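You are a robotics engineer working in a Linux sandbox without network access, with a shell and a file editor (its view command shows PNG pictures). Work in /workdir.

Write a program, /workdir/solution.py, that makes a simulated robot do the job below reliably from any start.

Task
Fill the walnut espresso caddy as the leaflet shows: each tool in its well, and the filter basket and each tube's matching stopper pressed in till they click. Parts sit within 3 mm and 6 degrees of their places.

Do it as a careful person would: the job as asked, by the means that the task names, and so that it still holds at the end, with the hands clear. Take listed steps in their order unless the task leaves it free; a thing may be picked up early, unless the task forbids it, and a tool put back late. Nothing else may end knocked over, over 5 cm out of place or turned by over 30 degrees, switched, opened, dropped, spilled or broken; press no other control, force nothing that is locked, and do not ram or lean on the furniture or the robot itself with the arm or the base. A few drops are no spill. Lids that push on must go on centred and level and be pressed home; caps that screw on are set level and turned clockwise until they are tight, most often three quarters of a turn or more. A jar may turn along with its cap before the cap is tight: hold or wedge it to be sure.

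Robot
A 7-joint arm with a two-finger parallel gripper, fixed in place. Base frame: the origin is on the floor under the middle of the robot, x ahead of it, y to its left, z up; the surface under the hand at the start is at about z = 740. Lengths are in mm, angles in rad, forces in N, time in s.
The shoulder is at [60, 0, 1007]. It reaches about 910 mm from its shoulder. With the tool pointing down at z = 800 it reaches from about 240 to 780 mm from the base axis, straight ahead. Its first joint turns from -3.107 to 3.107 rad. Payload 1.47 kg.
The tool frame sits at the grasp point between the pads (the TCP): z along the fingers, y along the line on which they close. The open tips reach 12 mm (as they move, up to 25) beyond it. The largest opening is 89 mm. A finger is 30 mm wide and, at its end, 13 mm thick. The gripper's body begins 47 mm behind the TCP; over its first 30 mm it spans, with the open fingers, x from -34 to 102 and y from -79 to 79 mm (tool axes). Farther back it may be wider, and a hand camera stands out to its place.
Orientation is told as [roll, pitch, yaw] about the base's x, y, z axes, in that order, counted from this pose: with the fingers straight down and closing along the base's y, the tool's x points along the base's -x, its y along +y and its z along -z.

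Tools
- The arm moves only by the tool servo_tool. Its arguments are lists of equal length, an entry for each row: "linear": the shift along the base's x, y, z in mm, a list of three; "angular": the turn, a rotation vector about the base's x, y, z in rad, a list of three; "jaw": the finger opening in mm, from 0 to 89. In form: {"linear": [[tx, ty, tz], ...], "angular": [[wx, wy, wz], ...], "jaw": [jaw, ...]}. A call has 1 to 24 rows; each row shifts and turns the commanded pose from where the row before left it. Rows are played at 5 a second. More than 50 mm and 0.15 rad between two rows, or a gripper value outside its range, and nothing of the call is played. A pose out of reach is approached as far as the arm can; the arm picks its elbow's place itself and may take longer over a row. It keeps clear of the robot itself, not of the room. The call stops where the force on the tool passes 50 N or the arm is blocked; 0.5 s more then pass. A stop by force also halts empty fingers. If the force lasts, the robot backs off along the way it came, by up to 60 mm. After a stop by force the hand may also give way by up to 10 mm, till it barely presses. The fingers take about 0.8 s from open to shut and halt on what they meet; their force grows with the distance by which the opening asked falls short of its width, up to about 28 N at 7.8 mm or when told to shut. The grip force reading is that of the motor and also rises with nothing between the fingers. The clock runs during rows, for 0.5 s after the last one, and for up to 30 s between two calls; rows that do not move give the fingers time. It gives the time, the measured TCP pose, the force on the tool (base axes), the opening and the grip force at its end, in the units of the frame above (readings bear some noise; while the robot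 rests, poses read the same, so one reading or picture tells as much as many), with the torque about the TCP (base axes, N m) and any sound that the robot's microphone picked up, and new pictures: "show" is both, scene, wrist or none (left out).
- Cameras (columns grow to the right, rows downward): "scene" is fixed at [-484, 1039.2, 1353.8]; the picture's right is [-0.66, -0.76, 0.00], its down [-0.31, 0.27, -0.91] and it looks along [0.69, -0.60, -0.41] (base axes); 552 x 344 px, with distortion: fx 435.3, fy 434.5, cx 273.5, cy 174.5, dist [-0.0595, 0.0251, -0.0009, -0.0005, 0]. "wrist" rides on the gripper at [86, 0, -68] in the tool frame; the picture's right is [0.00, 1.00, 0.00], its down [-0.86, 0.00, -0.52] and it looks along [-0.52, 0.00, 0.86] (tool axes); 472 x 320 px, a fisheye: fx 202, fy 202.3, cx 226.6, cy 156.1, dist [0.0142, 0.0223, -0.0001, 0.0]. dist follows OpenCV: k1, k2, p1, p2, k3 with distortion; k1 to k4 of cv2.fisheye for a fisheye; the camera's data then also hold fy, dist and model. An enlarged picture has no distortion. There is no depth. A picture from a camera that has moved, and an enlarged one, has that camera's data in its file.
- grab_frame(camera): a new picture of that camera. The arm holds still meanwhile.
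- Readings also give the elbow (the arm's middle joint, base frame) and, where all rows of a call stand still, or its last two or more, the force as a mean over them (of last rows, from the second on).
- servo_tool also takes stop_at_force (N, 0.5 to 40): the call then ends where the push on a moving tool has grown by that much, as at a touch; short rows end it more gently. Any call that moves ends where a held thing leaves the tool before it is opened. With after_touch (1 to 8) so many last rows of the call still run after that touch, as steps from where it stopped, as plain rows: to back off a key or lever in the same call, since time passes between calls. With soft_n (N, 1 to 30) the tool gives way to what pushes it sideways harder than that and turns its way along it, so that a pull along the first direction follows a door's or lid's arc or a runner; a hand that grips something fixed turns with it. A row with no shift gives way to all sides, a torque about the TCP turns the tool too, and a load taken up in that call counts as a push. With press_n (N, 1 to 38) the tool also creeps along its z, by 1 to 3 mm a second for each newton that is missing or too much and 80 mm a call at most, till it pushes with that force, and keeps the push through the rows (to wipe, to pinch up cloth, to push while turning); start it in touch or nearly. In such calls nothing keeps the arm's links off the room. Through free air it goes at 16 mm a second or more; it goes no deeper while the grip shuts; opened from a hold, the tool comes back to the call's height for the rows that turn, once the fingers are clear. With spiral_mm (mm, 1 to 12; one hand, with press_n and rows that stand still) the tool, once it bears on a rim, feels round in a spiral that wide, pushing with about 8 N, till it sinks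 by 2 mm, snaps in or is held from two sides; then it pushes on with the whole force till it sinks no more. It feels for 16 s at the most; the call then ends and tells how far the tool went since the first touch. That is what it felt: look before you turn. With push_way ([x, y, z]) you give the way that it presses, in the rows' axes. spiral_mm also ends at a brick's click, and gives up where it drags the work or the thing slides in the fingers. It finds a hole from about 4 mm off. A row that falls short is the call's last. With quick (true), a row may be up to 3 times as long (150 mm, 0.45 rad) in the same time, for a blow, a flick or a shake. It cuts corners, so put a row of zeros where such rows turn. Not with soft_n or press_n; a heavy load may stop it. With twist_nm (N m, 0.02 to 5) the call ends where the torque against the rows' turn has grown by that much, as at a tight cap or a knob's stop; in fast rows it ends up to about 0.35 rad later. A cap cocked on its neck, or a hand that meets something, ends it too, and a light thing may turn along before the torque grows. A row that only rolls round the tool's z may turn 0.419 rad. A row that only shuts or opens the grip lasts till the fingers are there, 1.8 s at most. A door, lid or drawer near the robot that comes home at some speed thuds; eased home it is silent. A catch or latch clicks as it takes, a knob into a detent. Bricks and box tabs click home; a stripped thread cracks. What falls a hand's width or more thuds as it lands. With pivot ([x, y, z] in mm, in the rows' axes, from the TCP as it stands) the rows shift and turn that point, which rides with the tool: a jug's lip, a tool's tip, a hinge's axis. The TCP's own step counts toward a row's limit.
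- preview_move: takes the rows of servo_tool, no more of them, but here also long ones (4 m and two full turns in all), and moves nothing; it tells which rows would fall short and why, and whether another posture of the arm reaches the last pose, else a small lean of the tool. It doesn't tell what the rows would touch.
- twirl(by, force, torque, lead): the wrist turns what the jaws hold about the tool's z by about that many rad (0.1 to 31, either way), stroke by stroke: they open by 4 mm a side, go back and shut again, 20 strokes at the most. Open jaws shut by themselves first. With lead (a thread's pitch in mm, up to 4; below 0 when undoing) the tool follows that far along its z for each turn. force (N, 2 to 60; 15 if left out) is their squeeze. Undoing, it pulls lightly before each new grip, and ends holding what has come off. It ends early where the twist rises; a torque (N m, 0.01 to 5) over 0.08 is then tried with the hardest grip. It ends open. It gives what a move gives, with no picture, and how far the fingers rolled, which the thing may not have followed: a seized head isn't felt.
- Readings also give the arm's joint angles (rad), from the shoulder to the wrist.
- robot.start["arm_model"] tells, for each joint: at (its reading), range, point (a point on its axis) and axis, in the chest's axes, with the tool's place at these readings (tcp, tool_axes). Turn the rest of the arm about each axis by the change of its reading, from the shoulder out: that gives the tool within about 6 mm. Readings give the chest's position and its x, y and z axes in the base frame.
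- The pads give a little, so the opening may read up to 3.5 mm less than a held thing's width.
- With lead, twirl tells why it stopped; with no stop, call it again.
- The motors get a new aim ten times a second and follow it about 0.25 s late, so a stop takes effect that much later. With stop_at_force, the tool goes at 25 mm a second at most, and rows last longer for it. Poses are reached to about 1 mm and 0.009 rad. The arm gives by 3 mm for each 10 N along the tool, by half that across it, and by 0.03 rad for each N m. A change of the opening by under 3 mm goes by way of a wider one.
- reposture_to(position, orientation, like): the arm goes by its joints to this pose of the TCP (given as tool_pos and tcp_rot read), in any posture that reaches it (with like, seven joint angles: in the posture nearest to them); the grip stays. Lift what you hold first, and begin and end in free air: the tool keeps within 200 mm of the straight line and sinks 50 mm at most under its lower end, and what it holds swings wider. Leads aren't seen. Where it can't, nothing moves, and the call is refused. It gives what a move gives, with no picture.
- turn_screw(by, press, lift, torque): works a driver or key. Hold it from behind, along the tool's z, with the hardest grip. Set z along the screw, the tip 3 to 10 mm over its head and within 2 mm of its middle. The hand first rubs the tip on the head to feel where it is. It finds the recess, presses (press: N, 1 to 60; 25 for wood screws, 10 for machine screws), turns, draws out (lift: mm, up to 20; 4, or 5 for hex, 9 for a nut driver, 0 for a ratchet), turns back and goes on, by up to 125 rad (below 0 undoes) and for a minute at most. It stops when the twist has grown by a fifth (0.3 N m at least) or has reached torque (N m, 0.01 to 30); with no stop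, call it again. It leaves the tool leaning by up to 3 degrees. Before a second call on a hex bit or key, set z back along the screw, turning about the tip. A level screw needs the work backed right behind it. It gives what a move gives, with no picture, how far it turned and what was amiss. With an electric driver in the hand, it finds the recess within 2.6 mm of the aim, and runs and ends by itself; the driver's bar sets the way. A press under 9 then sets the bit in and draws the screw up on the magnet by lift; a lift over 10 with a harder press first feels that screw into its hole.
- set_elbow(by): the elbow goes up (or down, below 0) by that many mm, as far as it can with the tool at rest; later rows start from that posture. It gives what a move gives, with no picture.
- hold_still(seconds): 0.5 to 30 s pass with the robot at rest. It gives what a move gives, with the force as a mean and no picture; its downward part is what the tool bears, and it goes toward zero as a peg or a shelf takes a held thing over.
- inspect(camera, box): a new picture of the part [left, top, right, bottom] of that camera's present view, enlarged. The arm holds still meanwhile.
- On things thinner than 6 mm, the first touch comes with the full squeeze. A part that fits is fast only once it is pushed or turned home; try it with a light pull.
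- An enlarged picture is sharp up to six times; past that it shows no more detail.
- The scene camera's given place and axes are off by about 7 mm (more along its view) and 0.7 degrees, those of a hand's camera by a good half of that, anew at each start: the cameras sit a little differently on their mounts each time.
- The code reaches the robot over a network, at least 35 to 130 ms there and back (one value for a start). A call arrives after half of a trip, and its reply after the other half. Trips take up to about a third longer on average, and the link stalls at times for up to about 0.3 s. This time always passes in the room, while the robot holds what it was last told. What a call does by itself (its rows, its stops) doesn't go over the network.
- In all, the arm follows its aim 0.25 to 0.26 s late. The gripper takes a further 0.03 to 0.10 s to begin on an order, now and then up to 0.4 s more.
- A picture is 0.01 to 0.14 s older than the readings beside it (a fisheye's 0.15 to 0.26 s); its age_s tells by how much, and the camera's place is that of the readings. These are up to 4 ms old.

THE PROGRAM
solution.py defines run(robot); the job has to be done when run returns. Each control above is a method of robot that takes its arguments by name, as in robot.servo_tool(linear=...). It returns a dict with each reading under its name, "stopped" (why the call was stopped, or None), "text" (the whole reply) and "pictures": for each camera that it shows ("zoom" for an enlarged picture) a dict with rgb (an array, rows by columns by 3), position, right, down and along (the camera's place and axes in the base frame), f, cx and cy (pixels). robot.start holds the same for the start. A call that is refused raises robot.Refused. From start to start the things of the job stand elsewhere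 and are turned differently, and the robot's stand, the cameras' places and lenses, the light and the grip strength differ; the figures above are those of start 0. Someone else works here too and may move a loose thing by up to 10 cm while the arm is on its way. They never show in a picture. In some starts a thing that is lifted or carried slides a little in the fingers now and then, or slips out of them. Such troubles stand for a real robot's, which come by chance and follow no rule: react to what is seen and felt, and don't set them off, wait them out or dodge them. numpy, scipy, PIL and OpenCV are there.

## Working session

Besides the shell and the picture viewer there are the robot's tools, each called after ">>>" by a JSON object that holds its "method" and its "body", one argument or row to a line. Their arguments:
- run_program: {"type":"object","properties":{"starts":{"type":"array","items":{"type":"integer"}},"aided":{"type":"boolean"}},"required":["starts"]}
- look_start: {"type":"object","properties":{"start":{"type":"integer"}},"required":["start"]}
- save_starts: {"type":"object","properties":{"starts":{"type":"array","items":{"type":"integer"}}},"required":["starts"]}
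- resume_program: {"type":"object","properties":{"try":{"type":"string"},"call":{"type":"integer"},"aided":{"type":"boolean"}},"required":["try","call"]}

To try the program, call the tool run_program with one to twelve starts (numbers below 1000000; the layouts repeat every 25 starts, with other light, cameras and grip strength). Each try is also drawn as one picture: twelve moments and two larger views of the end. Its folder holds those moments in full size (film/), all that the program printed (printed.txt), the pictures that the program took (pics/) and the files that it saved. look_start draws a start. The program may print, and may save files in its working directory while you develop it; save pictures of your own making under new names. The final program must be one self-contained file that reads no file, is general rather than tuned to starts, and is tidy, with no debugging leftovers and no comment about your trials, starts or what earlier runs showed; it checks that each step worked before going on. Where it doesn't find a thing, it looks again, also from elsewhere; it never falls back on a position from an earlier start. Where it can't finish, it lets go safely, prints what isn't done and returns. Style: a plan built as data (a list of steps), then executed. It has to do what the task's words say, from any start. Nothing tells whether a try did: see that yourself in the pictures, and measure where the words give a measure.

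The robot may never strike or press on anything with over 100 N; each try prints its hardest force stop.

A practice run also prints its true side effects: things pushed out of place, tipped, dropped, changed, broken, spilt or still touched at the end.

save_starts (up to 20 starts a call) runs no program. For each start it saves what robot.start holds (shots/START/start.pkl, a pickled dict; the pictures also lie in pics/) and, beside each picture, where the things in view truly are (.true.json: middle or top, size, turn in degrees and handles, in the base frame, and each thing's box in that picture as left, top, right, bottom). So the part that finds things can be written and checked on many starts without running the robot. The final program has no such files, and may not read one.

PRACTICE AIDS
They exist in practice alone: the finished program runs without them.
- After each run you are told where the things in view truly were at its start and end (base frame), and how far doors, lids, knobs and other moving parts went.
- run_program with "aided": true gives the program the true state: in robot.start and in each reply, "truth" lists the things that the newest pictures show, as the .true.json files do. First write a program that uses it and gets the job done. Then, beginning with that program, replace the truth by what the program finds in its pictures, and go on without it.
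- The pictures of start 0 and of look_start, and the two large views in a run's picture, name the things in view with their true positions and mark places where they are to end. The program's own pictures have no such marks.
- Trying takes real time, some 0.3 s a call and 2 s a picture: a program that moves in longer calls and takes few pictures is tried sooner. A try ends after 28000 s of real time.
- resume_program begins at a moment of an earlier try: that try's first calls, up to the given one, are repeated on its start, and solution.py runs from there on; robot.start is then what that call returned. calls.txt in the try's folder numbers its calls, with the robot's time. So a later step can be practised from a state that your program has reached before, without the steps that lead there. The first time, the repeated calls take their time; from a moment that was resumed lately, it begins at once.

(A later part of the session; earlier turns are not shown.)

```bash
cd /workdir; cat src/h_arm.py src/i_room.py src/j_parts.py
```

```text
# ---------------------------------------------------------------------------------------------------- the arm

DOWNWARD = np.diag([-1.0, 1.0, -1.0])
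JAW_OPEN = 89
GIVE = np.array([0.15, 0.15, 0.3])  # mm for each N


class Trouble(Exception):
    """A step did not go as planned."""


class Chain:
    """The arm's kinematics. It works on stacks of postures, and favours those with the elbow up."""

    def __init__(self, start):
        model, chest = start["arm_model"], pose(start["chest position"], np.transpose(start["chest axes"]))
        self.reference, self.limits = np.array(model["at"]), np.array(model["range"])
        self.points, self.axes = apply(chest, model["point"]), unit(model["axis"]) @ chest[:3, :3].T
        self.tool = chest @ pose(model["tcp"], np.transpose(model["tool_axes"]))
        self.shoulder = self.points[1]

    def forward(self, joints):
        """The tool's poses, and a point on each joint's axis with its direction."""
        frames, points, axes = np.tile(np.eye(4), (len(joints), 1, 1)), [], []
        for point, axis, by in zip(self.points, self.axes, (joints - self.reference).T):
            points.append(frames[:, :3, :3] @ point + frames[:, :3, 3])
            axes.append(frames[:, :3, :3] @ axis)
            turns = Rotation.from_rotvec(np.outer(by, axis)).as_matrix()
            frames = frames @ poses(point - turns @ point, turns)
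        return frames @ self.tool, np.stack(points, 1), np.stack(axes, 1)

    def solve(self, tools):
        """The postures for a stack of tool poses, and how awkward each is: infinite where it is out of reach."""
        bearing = np.arctan2(*(tools[:, 1::-1, 3] - self.shoulder[1::-1]).T)
        roll = np.arctan2(tools[:, 1, 0] + tools[:, 0, 1], tools[:, 0, 0] - tools[:, 1, 1])
        joints = np.tile([0, 0.2, 0, 1.7, 0, 1.3, 0], (len(tools), 1))
        joints[:, 0], joints[:, 6] = bearing, bearing - roll
        for care in [1] * 8 + [0] * 5:
            reached, points, axes = self.forward(joints)
            turn = Rotation.from_matrix(tools[:, :3, :3] @ reached[:, :3, :3].swapaxes(1, 2)).as_rotvec()
            error = np.c_[(tools - reached)[:, :3, 3] / 300, turn]
            rates = np.concatenate([np.cross(axes, reached[:, None, :3, 3] - points) / 300, axes], 2)
            unroll = care * np.array([0, 0, 0.02, 0, 0.002, 0, 0])
            pull = rates @ error[..., None] - (unroll * joints)[..., None]
            step = np.linalg.solve(rates @ rates.swapaxes(1, 2) + np.diag(unroll + 2e-4), pull)[..., 0]
            joints += step / np.maximum(abs(step).max(1, keepdims=True) / 0.5, 1)
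        joints[:, 6] = (joints[:, 6] + np.pi) % (2 * np.pi) - np.pi
        room = np.minimum(joints - self.limits[:, 0], self.limits[:, 1] - joints).min(1)
        agility = np.linalg.svd(rates, compute_uv=False)[:, -1]
        fine = (abs(error).max(1) < 1e-3) & (room > 0.08) & (agility > 0.09) & (joints[:, 3] > 0.5)
        rolled, flat_wrist = np.square(joints[:, [2, 4]]) @ (0.5, 0.05), 2 * np.clip(0.35 - joints[:, 5], 0, 0.5)
        return joints, np.where(fine, (0.1 / agility) ** 2 + 0.1 / room + rolled + flat_wrist, np.inf)

    def forearm(self, joints):
        """Frames at the wrist's middle and some way up the forearm, for a stack of postures."""
        _, points, axes = self.forward(joints)
        return [poses(points[:, 5] - back * axes[:, 4], np.tile(np.eye(3), (len(joints), 1, 1))) for back in (0, 90)]


class Arm:
    """The robot's controls. It keeps the tool's measured pose, and the aim: the pose that the tool was last told."""

    def __init__(self, robot):
        self.robot, self.chain = robot, Chain(robot.start)
        self.camera = Camera(robot.start["pictures"]["wrist"])
        self.sounds, self.still = "", False
        self.note(robot.start)
        self.aim, self.jaw = self.tool, self.opening

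    def note(self, reply):
        self.tool = pose(reply["tool_pos"], Rotation.from_euler("xyz", reply["tcp_rot"]).as_matrix() @ DOWNWARD)
        self.joints, self.opening = np.array(reply["joint angles"]), reply["grip_width"]
        self.force, self.stopped = np.array(reply.get("mean force", reply["wrist_force"])), reply["stopped"]
        self.sounds += str(reply.get("heard", ""))

    def call(self, control, **arguments):
        try:
            self.note(getattr(self.robot, control)(**arguments))
        except self.robot.Refused as refusal:
            raise Trouble(f"the robot refused: {refusal}") from refusal
        self.still = control == "hold_still"

    def rest(self):
        if not self.still:
            self.call("hold_still", seconds=0.5)

    def rows(self, count, shift=(0, 0, 0), turn=(0, 0, 0), **options):
        self.call("servo_tool", linear=[list(map(float, shift))] * count, angular=[list(map(float, turn))] * count,
                  jaw=[float(self.jaw)] * count, **options)

    def grip(self, opening):
        self.jaw = min(opening, JAW_OPEN)
        self.rows(1)

    def slide(self, goal, step=30, **options):
        """Moves straight toward a pose. Tells whether it got there without a stop."""
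        shift, turn = difference(self.aim, goal)
        count = int(np.clip(np.ceil(max(np.linalg.norm(shift) / step, np.linalg.norm(turn) / 0.1)), 1, 24))
        self.rows(count, shift / count, turn / count, **options)
        self.aim = goal
        if self.stopped:
            left = np.dot(goal[:3, 3] - self.tool[:3, 3], unit(shift))
            share = left / max(np.linalg.norm(shift), abs(left), 1e-6)
            self.aim = shifted(turned(goal, -turn * share, goal[:3, 3]), -unit(shift) * left)
        return not self.stopped

    def move(self, goal, step=30):
        """Moves straight to a pose through free air. A stop that no force explains is passed over once."""
        if not self.slide(goal, step) and ("force" in self.stopped or not self.slide(goal, step)):
            raise Trouble(self.stopped)

    def swing(self, goal, joints):
        """Goes to a pose by turning all joints evenly."""
        orientation = Rotation.from_matrix(goal[:3, :3] @ DOWNWARD).as_euler("xyz")
        self.call("reposture_to", position=goal[:3, 3].tolist(), orientation=orientation.tolist(), like=joints.tolist())
        self.aim = self.tool if self.stopped else goal
        if self.stopped:
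            raise Trouble(self.stopped)

    def align(self, goal):
        """Moves till the measured pose is the goal, as nearly as the joints' friction allows."""
        for gain in (1, 1, 0.7, 0.7):
            self.rest()
            shift, turn = difference(self.tool, goal)
            if np.hypot(*shift[:2]) < 0.25 and abs(shift[2]) < 1.5 and np.linalg.norm(turn) < 0.01:
                return
            self.move(shifted(turned(self.aim, gain * turn, self.aim[:3, 3]), gain * shift), 4)

    def feel_in(self, force):
        """Feels in a spiral for the hole under the held part, pushes it in, and takes the load off again."""
        self.rows(6, press_n=force, spiral_mm=3.5, push_way=(-UP).tolist())
        self.rest()
        self.aim = shifted(self.tool, -self.force * GIVE)
        self.slide(self.tool)

    def look(self, target, radius):
        """An enlarged picture of a ball about the target."""
        self.rest()
        reply = self.robot.inspect(camera="wrist", box=self.camera.box(self.tool, target, radius))
        return View(reply["pictures"]["zoom"], self.tool, self.opening, self.camera)


# ---------------------------------------------------------------------------------------------------- the room to move in

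def box_points(boxes, pitch):
    """Points all over the faces of boxes."""
    points = []
    for box in boxes:
        ticks = [np.linspace(low, high, 2 + int((high - low) / pitch)) for low, high in box]
        grid = np.array(np.meshgrid(*ticks)).reshape(3, -1).T
        points.append(grid[(grid[..., None] == np.array(box)).any((1, 2))])
    return np.vstack(points)


def hand_points(*openings):
    fingers = [box_points(finger_boxes(min(opening, JAW_OPEN)), 11) for opening in openings]
    return np.vstack([*fingers, box_points(HAND_BOXES[:-1], 15), box_points(HAND_BOXES[-1:], 33)])


def post(x, y, radius, top):
    return ring(radius, top, 20) + (x, y, 0)


# The board with its rings, brush holder and cradle, and the caddy with its pins, in the caddy's frame.
FIXTURES = [box_corners([(middle - half, middle + half) for middle, half in zip(BOARD_MIDDLE, BOARD_HALF)]
                        + [(TABLE_TOP, BOARD_TOP)]),
            *[post(x, 167, 19, BOARD_TOP + 13) for x in (-125, -65, -5)], post(55, 167, 14, BOARD_TOP + 21),
            box_corners([(228, 240), (53, 91), (BOARD_TOP, BOARD_TOP + 14)]),
            caddy_block(np.eye(4)), post(20, -19, 3, 16), post(20, -51, 3, 16)]


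class Relief:
    """Height maps of all that stands on the table, widened by each of several margins."""
    MARGINS = (1, 3, 6, 10, 16, 25)
    CORNER, SIZE = np.array([-750, -600, 0]), (1500, 1200)

    def __init__(self, caddy, slabs):
        self.frame = caddy @ pose(self.CORNER)
        self.maps = np.full((len(self.MARGINS), *self.SIZE[::-1]), TABLE_TOP, np.float32)
        local = [apply(inverse(self.frame), slab) for slab in slabs] + [slab - self.CORNER for slab in FIXTURES]
        for slab in sorted(local, key=lambda points: points[:, 2].max()):
            hull, top = cv2.convexHull(np.round(slab[:, :2] * 4).astype(np.int32)), float(slab[:, 2].max())
            for heights, margin in zip(self.maps, self.MARGINS):
                cv2.fillConvexPoly(heights, hull, top, shift=2)
                cv2.polylines(heights, [hull], True, top, 2 * margin - 1, shift=2)

    def gaps(self, frames, points, maps=slice(None)):
        """For each map and frame: how high the lowest of the frame's points is over the map."""
        local = (inverse(self.frame) @ frames)[:, :3].astype(np.float32)
        x, y, z = (local[..., :3] @ np.float32(points).T + local[..., 3:]).swapaxes(0, 1)
        column, row = (np.clip(v + 0.5, 0, size - 1).astype(np.int32) for v, size in zip((x, y), self.SIZE))
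        cell = row * self.SIZE[0] + column
        return np.array([(z - heights.ravel()[cell]).min(1) for heights in self.maps[maps]])

    def tightness(self, tools, points):
        """How tight a place each pose is for these points of the tool: infinite where they would touch."""
        gaps = self.gaps(tools, points)
        sideways = np.take(self.MARGINS, (gaps[1:] > 0).sum(0))
        return np.where(gaps[0] > 1.4, 4 / sideways + 1.5 / np.maximum(gaps[0], 1.4), np.inf)

    def hides(self, eye, points):
        """Which points cannot be seen from the eye."""
        path = points[:, None] + unit(eye - points)[:, None] * np.arange(1.5, 130, 3)[:, None]
        x, y, z = np.moveaxis(apply(inverse(self.frame), path), -1, 0)
        column, row = (np.clip(v + 0.5, 0, size - 1).astype(int) for v, size in zip((x, y), self.SIZE))
        return (z < self.maps[0, row, column] - 0.5).any(1)

    def free_spots(self, shoulder, radius, count):
        """The roomiest places on the board, favouring those at an easy distance from the shoulder."""
        room = cv2.distanceTransform(np.uint8(abs(self.maps[0] - BOARD_TOP) < 0.1), cv2.DIST_L2, 5)
        rows, columns = np.nonzero(room > radius)
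        spots = apply(self.frame, np.c_[columns, rows, np.full(len(rows), BOARD_TOP)])
        merit = np.minimum(room[rows, columns], radius + 45) - 0.2 * abs(np.hypot(*(spots - shoulder).T[:2]) - 440)
        for _ in range(count):
            if np.isfinite(merit).any():
                spot = spots[merit.argmax()]
                merit[np.linalg.norm(spots - spot, axis=1) < 70] = -np.inf
                yield spot


# ---------------------------------------------------------------------------------------------------- handling the parts

@dataclass(frozen=True)
class Part:
    """A part of the job: how it is gripped and where it belongs."""
    kind: str
    width: float  # between the pads
    band: tuple  # the stretch of its axis on which the pads may bear
    aims: tuple  # places on that axis to grip at, the best first
    well: str
    foot: float  # the seated foot's height over the caddy's top
    entry: float  # how deep the foot goes in
    carrier: str = ""  # the part that it clicks into
    spare: float = 0  # how far short of its seat the fingers let it go
    thumb: float = 0  # the opening with which the finger tips press it home

    @property
    def shape(self):
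        return SHAPES[self.kind]

    @property
    def taking(self):
        """The openings from and to which the fingers move to take the part."""
        return self.width + 14, self.width

    @property
    def leaving(self):
        return self.width, self.width + 8

    def seat(self, caddy):
        return caddy @ pose((*WELLS[self.well][:2], self.foot))

    def sits(self, caddy, T):
        """Whether the pose T is in the seat; a part that clicks in may still lack its last push."""
        local = inverse(self.seat(caddy)) @ T
        off = apply(local, self.shape.middle) - self.shape.middle
        turn = angle(local[:3, 2], UP) if self.shape.round else np.linalg.norm(difference(np.eye(4), local)[1])
        return np.hypot(*off[:2]) < 2.5 and -2.5 < off[2] < (4 if self.carrier else 2.2) and turn < 0.09


PARTS = {
    **{f"{colour} tube": Part(f"{colour} tube", 25, (4, 83), (62, 44), colour, -24, 24) for colour in COLOURS},
    **{f"{colour} stopper": Part(f"{colour} stopper", 27, (9, 20), (16, 13.5, 20), colour, 52, 9, f"{colour} tube", 2, 5)
       for colour in COLOURS},
    "brush": Part("brush", 14, (4, 62), (60, 40), "brush", -24, 24),
    "cup": Part("cup", 53, (3, 57), (48, 36), "cup", -20, 20),
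    "inner glass": Part("glass", 42, (3, 55), (46, 34), "inner glass", -16, 16),
    "outer glass": Part("glass", 42, (3, 55), (46, 34), "outer glass", -16, 16),
    "tamper": Part("tamper", 33.5, (57, 65), (61, 55), "tamper", -12, 12),
    "leveller": Part("leveller", 56.5, (4, 33), (33, 24), "leveller", -12, 12),
    "portafilter": Part("portafilter", 22.5, (56, 134), (68, 82), "portafilter", -10, 10),
    "basket": Part("basket", 59, (25, 26), (25.5,), "portafilter", -3, 25, "portafilter", 9, 46),
}
SEARCH_ORDER = ("leveller", "cup", *(f"{colour} {kind}" for kind in ("tube", "stopper") for colour in COLOURS),
                "portafilter", "tamper", "basket", "inner glass", "outer glass", "brush")
PITCHES = np.unique(np.outer((-1, 1), (0, 10, 20, 30, 40, 45, 50, 55, 60, 75, 90, 105, 120, 135, 150, 165, 180)))
DEPTHS = (12, 7.5, 5, 2.5, 0.5, -1.5)  # how far the finger tips pass the place that they aim at
FOREARM = np.vstack([ring(55, -15, 12), ring(30, -50, 8), ring(0, -58, 1)])
SPINS = poses(0, euler("z", np.arange(0, 360, 15)[:, None]))


def possible_holds(part):
    """The tool's poses in the part's frame at which the pads get a good bite, and the cost of each."""
    shape, tip, found = part.shape, fingertip(part.width), []
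    band, hand = np.outer(np.linspace(*part.band, 30), UP), hand_points(part.width + 5)
    rolls = [0] if shape.round else [0, -20, 20, 180, 160, 200]
    for pitch, (rank, aim), depth, roll in product(PITCHES, enumerate(part.aims), DEPTHS, rolls):
        hold = pose(UP * aim, euler("yz", (pitch, roll)) @ DOWNWARD) @ pose(UP * (depth - tip))
        x, _, z = apply(inverse(hold), band).T
        bite = np.minimum(15 - abs(x), np.minimum(tip - z, z - tip + 36)).max()
        hold = shape.bodies[-1].frame @ hold
        if bite > 4 and not any(body.holds(apply(hold, hand), -1.5).any() for body in shape.bodies):
            foot_out_of_sight = max(-inverse(hold)[0, 3], 0) / 80
            found.append((hold, 6 / min(bite, 11) + 0.3 * rank + foot_out_of_sight))
    return map(np.array, zip(*found))


def levelled(shape, T):
    """A round part's pose, spun so that its y is level."""
    if not shape.round or abs(T[2, 2]) > 0.9995:
        return T
    return T @ pose(turn=UP * np.arctan2(T[2, 1], T[2, 0]))


class Planner:
    """Chooses how to hold a part and where to take it: to its seat, or else to a better place for a new grip."""

    def __init__(self, part, chain, caddy, relief):
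        self.part, self.shape, self.chain, self.caddy, self.relief = part, part.shape, chain, caddy, relief

    def options(self, T, holds, costs, openings, most_tilt=1.1):
        """For each hold: its cost with that of having the hand on the part at T, and the best pose for that."""
        tools = levelled(self.shape, T) @ (SPINS if self.shape.round else SPINS[:1]) @ holds[:, None]
        tilt, slant = np.arccos(np.clip(-tools[..., 2, 2], -1, 1)), tools[..., 2, 1]
        total = np.where((tilt < most_tilt) & (abs(slant) < 0.45), 3 * (tilt / most_tilt) ** 2 + 4 * slant ** 2, np.inf)
        total += costs[:, None]
        hand = hand_points(*openings)
        for measure in (lambda some: self.relief.tightness(some, hand), self.strain):
            live = np.isfinite(total) & (total < total.min() + 8)
            total[~live] = np.inf
            if live.any():
                total[live] += measure(tools[live])
        return total.min(1), tools[np.arange(len(holds)), total.argmin(1)]

    def strain(self, tools):
        """The cost to the arm of being at these poses, and of rising from them."""
        joints, awkward = self.chain.solve(tools)
        gaps = np.min([self.relief.gaps(frames, FOREARM, [3])[0] for frames in self.chain.forearm(joints)], axis=0)
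        return np.where(gaps > 8, awkward + 0.2 * self.chain.solve(shifted(tools, 150 * UP))[1], np.inf)

    def seats(self):
        yield shifted(self.part.seat(self.caddy), UP * self.part.spare), 0

    def standing_places(self):
        turns = [0] if self.shape.round else np.arange(8) * np.pi / 4
        radius = (self.shape.radius if self.shape.round else self.shape.reach) + 12
        for spot, turn in product(self.relief.free_spots(self.chain.shoulder, radius, 4), turns):
            yield self.set_down(spot, pose(turn=UP * turn)[:3, :3]), 0

    def lying_places(self):
        """Poses on its side, each with the cost of standing it up from there."""
        holds, costs = possible_holds(self.part)
        costs[abs(holds[:, 2, 2] + 0.66) > 0.2] = np.inf
        standing = [self.options(T, holds, costs, self.part.leaving)[0] for T, _ in self.standing_places()]
        costs = np.min(standing, axis=0, initial=np.inf)
        for spot in self.relief.free_spots(self.chain.shoulder, self.shape.reach + 12, 3) if self.shape.round else ():
            for heading in range(0, 360, 45):
                T = self.set_down(spot, euler("yz", (90, heading)))
                yield T, self.options(T, holds, costs, self.part.taking)[0].min()

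    def set_down(self, spot, turn):
        return resting(self.shape, self.caddy, poses(spot - turn @ self.shape.middle, turn[None]))[0]

    def destination(self, holds, costs, seat=True):
        """The index of the best hold, the tool's pose when the part is put down, and whether that is in its seat."""
        best = (np.inf, None, None, False)
        stages = (0, self.seats, 0.4), (6, self.standing_places, 1.1), (11, self.lying_places, 1.1)
        for detour, places, most_tilt in stages[not seat:]:
            if best[0] < costs.min() + 1.5 * detour:
                break
            for T, onward in places():
                total, tools = self.options(T, holds, costs + detour + onward, self.part.leaving, most_tilt)
                if total.min() < best[0]:
                    best = (total.min(), total.argmin(), tools[total.argmin()], detour == 0)
        if best[1] is None:
            raise Trouble("there is no place to take it to")
        return best[1:]

    def pick(self, T, shake):
        """The best hold on the part at T and the tool's pose for it. Shake adds chance, for a try in another way."""
        holds, costs = possible_holds(self.part)
        costs += shake * np.random.default_rng(shake).random(len(costs))
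        costs, tools = self.options(T, holds, costs, self.part.taking)
        if not np.isfinite(costs).any():
            raise Trouble("the hand cannot get at it")
        index = self.destination(holds, costs)[0]
        return holds[index], tools[index]

    def thumb(self, T):
        """The tool's pose with the finger tips 5 mm over the top of the part at T."""
        hold = pose(UP * (self.shape.height + 5 + fingertip(self.part.thumb)), DOWNWARD)
        costs, tools = self.options(T, hold[None], np.zeros(1), [self.part.thumb])
        if not np.isfinite(costs[0]):
            raise Trouble("the hand cannot get at it")
        return tools[0]
```

```bash
cd /workdir; cat src/k_job.py src/l_plan.py; cat dev.py; cat build.py
```

```text
# ---------------------------------------------------------------------------------------------------- the job

FREE_HEIGHT = BOARD_TOP + 125  # over the caddy's top: the empty hand passes here over any part, seen or not
VIEW_TURNS = euler("zyz", list(product(range(0, 360, 45), (0, 12, 24, 36, 48), range(0, 360, 30))))


class Job:
    """What is known of the scene, and the steps of the work."""

    def __init__(self, robot):
        self.arm = Arm(robot)
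        self.shoulder = self.arm.chain.shoulder
        self.caddy = self.ahead(0)
        self.scenery, self.loose, self.seated, self.clicked = [], {}, set(), set()
        self.held = self.hold = None

    # ------------------------------------------------------------------------------------------------ getting about

    def ahead(self, bearing):
        """A frame on the table at an easy reach."""
        return pose((*self.shoulder[:2], CADDY_HEIGHT), UP * (bearing - np.pi / 2)) @ pose((0, 420, 0))

    def known(self, without=None):
        """The poses of the parts that are in the scene."""
        seats = {name: PARTS[name].seat(self.caddy) for name in self.seated}
        return {name: T for name, T in {**self.loose, **seats}.items() if name != without}

    def relief(self, without=None):
        things = [(PARTS[name].shape, T) for name, T in self.known(without).items()] + self.scenery
        column = post(*self.shoulder[:2], 90, self.shoulder[2] - 20)
        return Relief(self.caddy, [column] + [apply(T, slab) for shape, T in things for slab in shape.slabs])

    def planner(self, name):
        return Planner(PARTS[name], self.arm.chain, self.caddy, self.relief(name))

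    def moving_points(self):
        """Points of the hand and of what it holds, in the tool's frame."""
        load = [apply(inverse(self.hold), PARTS[self.held].shape.points)] if self.held else []
        return np.vstack([hand_points(self.arm.opening), *load])

    def travel(self, goal):
        """Goes to a pose from above, crossing at the lowest height that is clear."""
        arm, relief, points = self.arm, self.relief(), self.moving_points()
        floor = self.caddy[2, 3] + (TABLE_TOP if self.held else FREE_HEIGHT)
        height, lack = min(arm.aim[2, 3], goal[2, 3]), 0
        for _ in range(25):
            height += lack + 2 * (lack > 0)
            ends = lifted(np.array([arm.aim, goal]), height)
            joints, awkward = arm.chain.solve(ends)
            path = arm.chain.forward(np.linspace(*joints, 40))[0]
            lack = max(18 - relief.gaps(path, points, [-1]).min(), floor - apply(path, points)[..., 2].min())
            if lack <= 0:
                break
        if lack > 0 or not np.isfinite(awkward[1]):
            raise Trouble("there is no clear way there")
        if height > arm.aim[2, 3]:
            arm.move(ends[0], 15)
        arm.swing(ends[1], joints[1])
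        if height > goal[2, 3]:
            arm.move(goal, 15)
        if np.linalg.norm(difference(arm.tool, goal)[0]) > 5:
            raise Trouble("the arm fell short")

    def face(self, target, wish, distance, relief, sideways=(0, 0, 0), apart_from=None):
        """Brings the camera to see the target from about the wished direction, with the hand over all parts."""
        directions, turns = VIEW_TURNS[:, :, 2], VIEW_TURNS @ DOWNWARD @ euler("y", 17)
        tools = poses(target + distance * directions - turns @ self.arm.camera.mount[:3, 3], turns)
        points = self.moving_points()
        extra = np.maximum(self.caddy[2, 3] + FREE_HEIGHT + 8 - apply(tools, points)[..., 2].min(1), 0) / directions[:, 2]
        tools = shifted(tools, extra[:, None] * directions)
        joints, cost = self.arm.chain.solve(tools)
        cost += 12 * (1 - directions @ unit(wish)) + 2 * (1 + turns[:, 2, 2]) - 2 * turns[:, :, 0] @ sideways
        cost += extra / 60 + 0.1 * abs(joints - self.arm.joints).sum(1)
        cost += 3 * (relief.gaps(poses(target, VIEW_TURNS), np.outer(range(15, 130, 5), UP), [1])[0] < 0)
        if apart_from is not None:
            cost += 60 * np.maximum(directions @ unit(apart_from - target) - 0.78, 0)
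        cost[relief.gaps(tools, points, [-1])[0] < 25] = np.inf
        if not np.isfinite(cost).any():
            raise Trouble("the place cannot be brought into view")
        self.travel(tools[cost.argmin()])

    # ------------------------------------------------------------------------------------------------ looking

    def look(self, target, radius):
        """A view of the scene, in which a held part is masked."""
        view = self.arm.look(target, radius)
        if self.held:
            view.mask(apply(view.tool @ inverse(self.hold), PARTS[self.held].shape.hull))
        return view

    def find_caddy(self):
        """Finds the caddy in a wide view and fits it in four closer ones, which also calibrate the camera."""
        camera, mount = self.arm.camera, self.arm.camera.mount
        for bearing in (0, -0.7, 0.7, -1.4, 1.4):
            relief, area, views = self.relief(), self.ahead(bearing), []
            self.face(area[:3, 3], UP, 430, relief, area[:3, 1])
            caddy = spot_caddy(self.look(area[:3, 3], 750))
            for wish, sideways in (((-4, -1), (1, 0)), ((4, -1), (-1, 0)), ((4, 2), (0.6, 0.8)), ((-4, 4), (-0.6, 0.8))):
                self.face(caddy[:3, 3], caddy[:3, :3] @ (*wish, 10), 300, relief, caddy[:3, :2] @ sideways)
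                views.append(self.look(caddy[:3, 3], 165))
            caddy, support = fit_caddy(views, caddy, (12, 8, 5, 3, 2, 1.5, 1.5), calibrate=not self.loose)
            if support > 0.3:
                self.caddy = caddy
                camera.white = board_colour(views, caddy)
                return
            camera.mount = mount
        raise Trouble("the caddy is not in sight")

    def refit_caddy(self, views):
        caddy, support = fit_caddy(views, self.caddy, (4, 2.5, 1.5, 1.2), hidden=self.relief().hides)
        if support < 0.25:
            self.find_caddy()
            self.survey()
            raise Trouble("the caddy had moved")
        self.caddy = caddy

    def evidence(self, views, explained=()):
        """What the views show, leaving out the named parts."""
        scenery = [apply(T, shape.hull) for shape, T in self.scenery]
        evidence, known = Evidence(views, self.caddy, [caddy_block(self.caddy), *scenery]), self.known()
        evidence.explain([apply(known[name], PARTS[name].shape.hull) for name in explained])
        return evidence

    def seek(self, name, evidence, region, places, seeds, hints=()):
        """Sightings of a part, best first, without those that lie within another part."""
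        part = PARTS[name]
        others = [(PARTS[other].shape, T) for other, T in self.known(name).items() if other != part.carrier]
        found = search(evidence, part.shape, self.caddy, region, places, seeds, hints, self.relief(name).hides)
        return [sighting for sighting in found
                if not any(shape.contains(T, apply(sighting.pose, part.shape.middle)) for shape, T in others)]

    def recheck(self, name, evidence):
        """The sighting of a part at its known pose."""
        return judge(evidence, PARTS[name].shape, self.known()[name], (3, 2, 1.5), hidden=self.relief(name).hides)

    def survey(self):
        """Looks over the whole board and the table round it, and finds every part that is not seated or held."""
        relief, views = self.relief(), []
        columns = np.linspace(-410, 320, 6) + np.random.default_rng(len(self.arm.sounds) + len(self.loose)).uniform(-15, 15)
        for x, y in [*product(columns, [-25]), *product(columns[::-1], [175])]:
            target = apply(self.caddy, (x, y, BOARD_TOP))
            self.face(target, self.caddy[:3, :3] @ (-x / 3000, -0.12, 1), 330, relief)
            views.append(self.look(target, 200))
        self.scenery = self.scenery or find_scenery(views, self.caddy)
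        evidence = self.evidence(views)
        self.loose = {name: T for name, T in self.loose.items() if self.recheck(name, evidence).merit > SURE}
        evidence = self.evidence(views, self.known())
        evidence.explain([caddy_block(self.caddy)])
        for places in (3, 6):
            doubtful = {}
            for name in [name for name in SEARCH_ORDER if name not in self.known() and name != self.held]:
                found = self.seek(name, evidence, ((-560, 480), (-150, 400)), places, 3)
                if found and found[0].merit > SURE + 0.1:
                    self.loose[name] = steadied(PARTS[name].shape, found[0].pose)
                    evidence.explain([apply(found[0].pose, PARTS[name].shape.hull)])
                else:
                    doubtful[name] = distinct(PARTS[name].shape, [s.pose for s in found if s.merit > LIKELY], 40)
            for name, candidates in doubtful.items():
                any(self.track(name, T) for T in candidates[:3])
            evidence = self.evidence(views, self.known())

    def track(self, name, T):
        """Looks from two sides for a part at or near T and notes its pose. Gives the close and the wide views, if seen."""
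        part, shape = PARTS[name], PARTS[name].shape
        self.loose[name] = T
        self.seated.discard(name)
        for _ in range(3):
            middle, relief, close, wide = apply(T, shape.middle), self.relief(name), [], []
            across = unit(np.cross(UP, middle - self.shoulder))
            across *= np.sign(np.dot(across, self.arm.tool[:3, 3] - middle) + 1e-6)
            for side in (1, -1):
                self.face(middle, UP + 0.45 * side * across, 220, relief, apart_from=close[0].eye if close else None)
                close.append(self.look(middle, shape.reach + 25))
                wide.append(self.look(middle, 200))
            if part.sits(self.caddy, T):
                self.refit_caddy(wide)
                sighting = self.recheck(name, self.evidence(close))
                if sighting.edges > LIKELY and part.sits(self.caddy, sighting.pose):
                    self.loose[name] = sighting.pose
                    return close, wide
            x, y, _ = apply(inverse(self.caddy) @ T, shape.patch)
            found = self.seek(name, self.evidence(close), ((x - 30, x + 30), (y - 30, y + 30)), 2, 4, [T])
            if not found or found[0].merit < SURE:
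                evidence = self.evidence(wide, self.known(name))
                found = self.seek(name, evidence, ((x - 140, x + 140), (y - 140, y + 140)), 3, 3)
            elif np.linalg.norm(apply(found[0].pose, shape.middle) - middle) < 18:
                self.loose[name] = steadied(shape, found[0].pose)
                return close, wide
            if not found or found[0].merit < LIKELY:
                break
            T = self.loose[name] = found[0].pose
        del self.loose[name]
        return None

    def locate(self, name):
        """Finds a part's exact pose, by a new survey if need be. Gives the close and the wide views of it."""
        views = self.track(name, self.known()[name]) if name in self.known() else None
        if not views:
            self.survey()
            views = self.track(name, self.loose[name]) if name in self.loose else None
        if not views:
            raise Trouble("it is not to be seen")
        return views

    def watch(self, views, without):
        """Follows up the loose parts that the views no longer show where they were."""
        evidence = self.evidence(views)
        for name, T in list(self.loose.items()):
            in_view = all(view.shows(apply(T, PARTS[name].shape.hull), 8).mean() > 0.8 for view in views)
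            if name != without and in_view and self.recheck(name, evidence).merit < LIKELY and not self.track(name, T):
                return self.survey()

    # ------------------------------------------------------------------------------------------------ handling

    def gripping(self):
        return abs(self.arm.opening - PARTS[self.held].width) < 4

    def check_hold(self, radius=0):
        """Measures how the part sits in the fingers. Gives the view, with the part masked."""
        part = PARTS[self.held]
        middle = apply(self.arm.tool @ inverse(self.hold), part.shape.middle)
        view = self.arm.look(middle, max(part.shape.reach + 20, radius))
        if not self.gripping():
            raise Trouble("it slipped out of the fingers")
        sighting = fit_held(view, self.caddy, part, self.hold)
        if sighting.merit < LIKELY:
            raise Trouble("it is not seen between the fingers")
        self.hold = inverse(sighting.pose) @ view.tool
        view.mask(apply(sighting.pose, part.shape.hull))
        return view

    def pick(self, name, views, shake):
        """Takes a last look at a part from just over it, grips it and lifts it."""
        part, shape, arm, T = PARTS[name], PARTS[name].shape, self.arm, self.loose[name]
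        planner = self.planner(name)
        hold, tool = planner.pick(T, shake)
        height = apply(T, shape.hull)[:, 2].max() + 30 - apply(tool, hand_points(part.width))[:, 2].min()
        arm.grip(part.taking[0])
        self.travel(shifted(tool, height * unit(UP - tool[2, 1] * tool[:3, 1])))
        last = self.look(apply(T, shape.middle), shape.reach + 25)
        sighting = self.recheck(name, self.evidence([last]))
        if sighting.merit < LIKELY + 0.05 or np.linalg.norm(apply(sighting.pose, shape.middle) - apply(T, shape.middle)) > 4:
            raise Trouble("it is no longer where it was")
        exact = steadied(shape, fit_edges([*views, last], shape, T, (2, 1.5), hidden=planner.relief.hides)[0])
        tool = exact @ inverse(T) @ tool
        arm.slide(tool, 2.5, stop_at_force=5)
        if np.linalg.norm(difference(arm.tool, tool)[0]) > 3.5:
            raise Trouble("the fingers met something on their way")
        arm.grip(0)
        if abs(arm.opening - part.width) > 3:
            raise Trouble("the fingers did not shut on it")
        self.held, self.hold = name, hold
        del self.loose[name]
        arm.move(shifted(arm.aim, UP * 30), 6)
        self.check_hold()

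    def put(self, seat=True):
        """Takes the held part to its seat, or to a free place if this hold does not allow that, and lets it go."""
        part, arm = PARTS[self.held], self.arm
        for _ in range(5):
            planned = self.hold
            _, tool, final = self.planner(self.held).destination(planned[None], np.zeros(1), seat)
            place = inverse(self.caddy) @ shifted(tool @ inverse(planned), -UP * part.spare * final)
            self.travel(shifted(self.caddy @ place @ planned, UP * (part.entry * final + 15)))
            view = self.check_hold(80 * final)
            if gap(part.shape, inverse(planned), inverse(self.hold)) > 4:
                continue
            if final:
                self.refit_caddy([view])
            goal = self.caddy @ place @ self.hold
            if self.insert(part, goal) if final else self.set_down(goal):
                return self.release(self.caddy @ place)
        raise Trouble("it does not go into its place")

    def set_down(self, goal):
        self.arm.move(shifted(goal, UP * 6), 4)
        self.arm.slide(shifted(goal, -UP * 5), 0.7, stop_at_force=2.5)
        return True

    def insert(self, part, goal):
        """Lowers the held part into its hole, feeling for the hole if it meets the rim. Tells whether it went in."""
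        arm = self.arm
        arm.sounds = ""
        arm.move(shifted(goal, UP * (part.entry + 5)), 4)
        arm.align(shifted(goal, UP * (part.entry + 5)))
        arm.slide(shifted(arm.aim, -UP * (part.entry + 9)), 1, stop_at_force=5)
        if arm.tool[2, 3] - goal[2, 3] > 0.6 * part.entry and self.gripping():
            arm.feel_in(8)
        if "snap" in arm.sounds:
            self.clicked.add(self.held)
        return arm.tool[2, 3] - goal[2, 3] < 0.6 * part.entry

    def release(self, T):
        self.arm.grip(PARTS[self.held].leaving[1])
        self.loose[self.held], self.held = T, None

    def let_go(self):
        """After trouble: frees the fingers, first setting down what they still hold."""
        arm = self.arm
        arm.rest()
        if self.held and self.gripping():
            try:
                self.put(seat=False)
            except Trouble:
                for _ in range(8):
                    if not self.gripping() or not arm.slide(shifted(arm.aim, -UP * 40), 2, stop_at_force=3):
                        break
        if self.held:
            T = arm.tool @ inverse(self.hold)
            self.release(resting(PARTS[self.held].shape, self.caddy, T[None])[0])
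        elif arm.jaw == 0:
            arm.grip(arm.opening + 14)

    # ------------------------------------------------------------------------------------------------ the steps

    def seat(self, name):
        """Moves a part till it is seen in its seat."""
        part, troubles = PARTS[name], 0
        if part.carrier and part.carrier not in self.seated:
            raise Trouble(f"the {part.carrier} is not in place")
        for _ in range(12):
            try:
                close, wide = self.locate(name)
                if part.sits(self.caddy, self.loose[name]):
                    del self.loose[name]
                    self.seated.add(name)
                    return
                self.clicked.discard(name)
                self.watch(wide, name)
                if name in self.loose:
                    self.pick(name, close, troubles)
                    self.put()
            except Trouble as trouble:
                print(f"{name}: {trouble}")
                troubles += 1
                self.let_go()
        raise Trouble("it could not be seated")

    def press(self, name):
        """Presses a seated part with the finger tips till it clicks."""
        arm, part = self.arm, PARTS[name]
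        if name not in self.seated:
            raise Trouble("it is not in its seat")
        for force in (20, 28, 36):
            if name in self.clicked:
                return
            tool = self.planner(name).thumb(part.seat(self.caddy))
            arm.grip(part.thumb)
            self.travel(tool)
            arm.sounds = ""
            arm.slide(shifted(tool, -UP * (7 + force * GIVE[2])), 0.8, stop_at_force=force)
            arm.move(shifted(tool, UP * 15), 5)
            if "snap" in arm.sounds:
                self.clicked.add(name)
        if name not in self.clicked:
            raise Trouble("it did not click")

    def review(self):
        """Looks the caddy over, and forgets the seat of any part that is not seen in it."""
        relief, views = self.relief(), []
        for x, side in ((-85, -1), (-85, 1), (80, -1), (80, 1)):
            target = apply(self.caddy, (x, 0, 15))
            self.face(target, self.caddy[:3, :3] @ (0.4 * side, -0.15, 1), 260, relief)
            views.append(self.look(target, 115))
        self.refit_caddy(views)
        evidence = self.evidence(views)
        for name in sorted(self.seated):
            sighting = self.recheck(name, evidence)
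            if sighting.edges < LIKELY - 0.1 or not PARTS[name].sits(self.caddy, sighting.pose):
                self.loose[name] = PARTS[name].seat(self.caddy)
                self.seated.remove(name)

    def withdraw(self):
        self.let_go()
        self.arm.grip(JAW_OPEN if self.arm.tool[2, 3] > self.caddy[2, 3] + FREE_HEIGHT else self.arm.jaw)
        self.face(self.caddy[:3, 3], UP, 380, self.relief())

    def is_done(self, step):
        action, *name = step
        return action in ("seat", "press") and name[0] in self.seated and (action == "seat" or name[0] in self.clicked)


# ---------------------------------------------------------------------------------------------------- the plan

FILLING = [
    *[("seat", f"{colour} tube") for colour in COLOURS],
    *[(action, f"{colour} stopper") for colour in COLOURS for action in ("seat", "press")],
    *[("seat", name) for name in ("brush", "cup", "inner glass", "outer glass", "tamper", "leveller", "portafilter")],
    ("seat", "basket"), ("press", "basket"),
]
# The second pass only repeats what the review found wanting.
PLAN = [("find_caddy",), ("survey",), *FILLING, ("review",), *FILLING, ("withdraw",)]


def run(robot):
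    job = Job(robot)
    for step in PLAN:
        if job.is_done(step):
            continue
        try:
            getattr(job, step[0])(*step[1:])
        except Trouble as trouble:
            print(f"{' '.join(step)}: {trouble}")
            if step[0] == "find_caddy":
                break
    left = [" ".join(step) for step in FILLING if not job.is_done(step)]
    print(f"Not done: {', '.join(left)}." if left else "The caddy is filled.")


# ======== development tracing
import pickle as _pk, time as _tm, traceback as _tb, sys as _sys
np.set_printoptions(suppress=True, linewidth=200, precision=1)
_S = dict(n=0, t=_tm.time(), clock=0, f=None, truth=None)
def L(*a):
    print('%4d %4.0f %4.0f' % (_S['n'], _S['clock'], _tm.time() - _S['t']), *a, file=_S['f'], flush=True)
class Tap:
    def __init__(s, robot, rec):
        s._r, s.start, s.Refused, s._f = robot, robot.start, robot.Refused, rec and open('rec.pkl', 'wb')
        if rec: _pk.dump(robot.start, s._f)
    def __getattr__(s, name):
        def f(**k):
            _S['n'] += 1
            if _S['n'] > 1700: raise SystemExit('too many calls')
            try: r = getattr(s._r, name)(**k)
            except s.Refused as e:
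                L('REFUSED', name, str(e)[:200])
                if s._f: _pk.dump((name, k, str(e)), s._f)
                raise
            _S['clock'] = r.get('clock', _S['clock']); _S['truth'] = r.get('truth', _S['truth'])
            if s._f:
                c = dict(r); c['pictures'] = {n: {a: b for a, b in p.items() if a != 'rgb'} for n, p in r.get('pictures', {}).items()}
                _pk.dump((name, k, c), s._f); s._f.flush()
            if r.get('stopped') and 'as much as was asked' not in r['stopped']: L('   STOP', name, r['stopped'][:110])
            if r.get('heard'): L('   HEARD', r['heard'])
            return r
        return f
def _wrap(owner, name, after):
    get = owner.get if isinstance(owner, dict) else lambda n: getattr(owner, n)
    old = get(name)
    def new(*a, **k):
        r = old(*a, **k); after(r, *a, **k); return r
    if isinstance(owner, dict): owner[name] = new
    else: setattr(owner, name, new)
def _loc(j, T): return '%s t%.1f' % ((inverse(j.caddy) @ T)[:3, 3], np.degrees(angle(T[:3, 2], UP)))
def _sg(s): return 'c%.2f e%.2f' % (s.colour, s.edges)
def _tilt(t): return np.degrees(angle(t[:3, 2], -UP))
_wrap(globals(), 'fit_caddy', lambda r, v, c, *a, **k: L('   caddy', len(v), (inverse(c) @ r[0])[:3, 3], 'yaw %.2f' % np.degrees(difference(c, r[0])[1][2]), 'sup %.2f' % r[1]))
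_wrap(globals(), 'find_scenery', lambda r, v, c: L('scenery', [(inverse(c) @ T)[:2, 3] for _, T in r]))
_wrap(globals(), 'fit_held', lambda r, v, c, p, h: L('   held', _sg(r), 'dmid', apply(inverse(v.tool) @ r.pose, p.shape.middle) - apply(inverse(h), p.shape.middle), 'drot', np.degrees(difference(inverse(h), inverse(v.tool) @ r.pose)[1]), 'w', v.opening))
_wrap(Job, 'seek', lambda r, j, n, e, *a, **k: L('  seek', n, len(e.views), *([_loc(j, r[0].pose), _sg(r[0])] + ['| next %.0f %s' % (gap(PARTS[n].shape, s.pose, r[0].pose), _sg(s)) for s in r if gap(PARTS[n].shape, s.pose, r[0].pose) > 4][:1] if r else ['none'])))
def _rc(r, j, n, e):
    d = inverse(j.known()[n]) @ r.pose; m = PARTS[n].shape.middle
    if len(e.views) != 2 or r.merit < 0.5 or PARTS[n].sits(j.caddy, j.known()[n]): L('  recheck', n, len(e.views), _sg(r), apply(d, m) - m, 't%.1f' % np.degrees(angle(d[:3, 2], UP)))
_wrap(Job, 'recheck', _rc)
_wrap(Planner, 'pick', lambda r, p, T, sh: L('  plan b%.0f tilt %.0f tight %.1f' % (_tilt(r[0]), _tilt(r[1]), p.relief.tightness(r[1][None], hand_points(*p.part.taking))[0]), r[0][:3, 3]))
_wrap(Job, 'release', lambda r, j, T: L('  release', _loc(j, T)))
_wrap(Job, 'seat', lambda r, j, n: L('SEATED', n))
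_wrap(Job, 'press', lambda r, j, n: L('PRESSED', n))
_wrap(Arm, 'align', lambda r, a, g: L('   align', difference(g, a.tool)[0], np.degrees(difference(g, a.tool)[1])))
_wrap(Arm, 'feel_in', lambda r, a, f: L('   SPIRAL'))
_wrap(Job, 'insert', lambda r, j, p, g: L('   insert', r, difference(g, j.arm.tool)[0], 'tilt %.0f' % _tilt(g), 'F', j.arm.force))
_wrap(Arm, 'look', lambda r, a, *x: setattr(r, 'n', _S['n']))
def _fit(kind, name, views, T, extra=None):
    _pk.dump(dict(kind=kind, name=name, views=[(v.n, v.tool, v.opening) for v in views], T=T, mount=views[0].camera.mount, white=views[0].camera.white, extra=extra), _S['fits']); _S['fits'].flush()
_wrap(globals(), 'fit_held', lambda r, v, c, p, h: _fit('held', p.kind, [v], r.pose, h))
_wrap(globals(), 'fit_caddy', lambda r, v, c, *a, **k: _fit('caddy', 'caddy', v, r[0]))
_wrap(Job, 'recheck', lambda r, j, n, e: _fit('recheck', PARTS[n].kind, e.views, r.pose, (j.caddy, j.known()[n])))
_wrap(Job, 'seek', lambda r, j, n, e, *a, **k: r and _fit('seek', PARTS[n].kind, e.views, r[0].pose, j.caddy))
_old_init = Trouble.__init__
def _ti(s, *a): L('TROUBLE', *a); _old_init(s, *a)
Trouble.__init__ = _ti
_run = run
def run(robot, rec=True):
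    _S['f'] = open('trace.txt', 'w') if rec else _sys.stdout
    _S['fits'] = open('fits.pkl' if rec else robot.d + '/fits.pkl', 'wb')
    try: _run(Tap(robot, rec))
    except Exception:
        L(_tb.format_exc()); raise
    L('END')
import glob,sys
src=''.join(open(f).read() for f in sorted(glob.glob('/workdir/src/*.py'))).rstrip()+'\n'
open('/workdir/sol.py','w').write(src)
if len(sys.argv)>1:
    extra=''.join(open(f).read() for f in sys.argv[1:] if f!='clean')
    open('/workdir/solution.py','w').write(src+extra)
```

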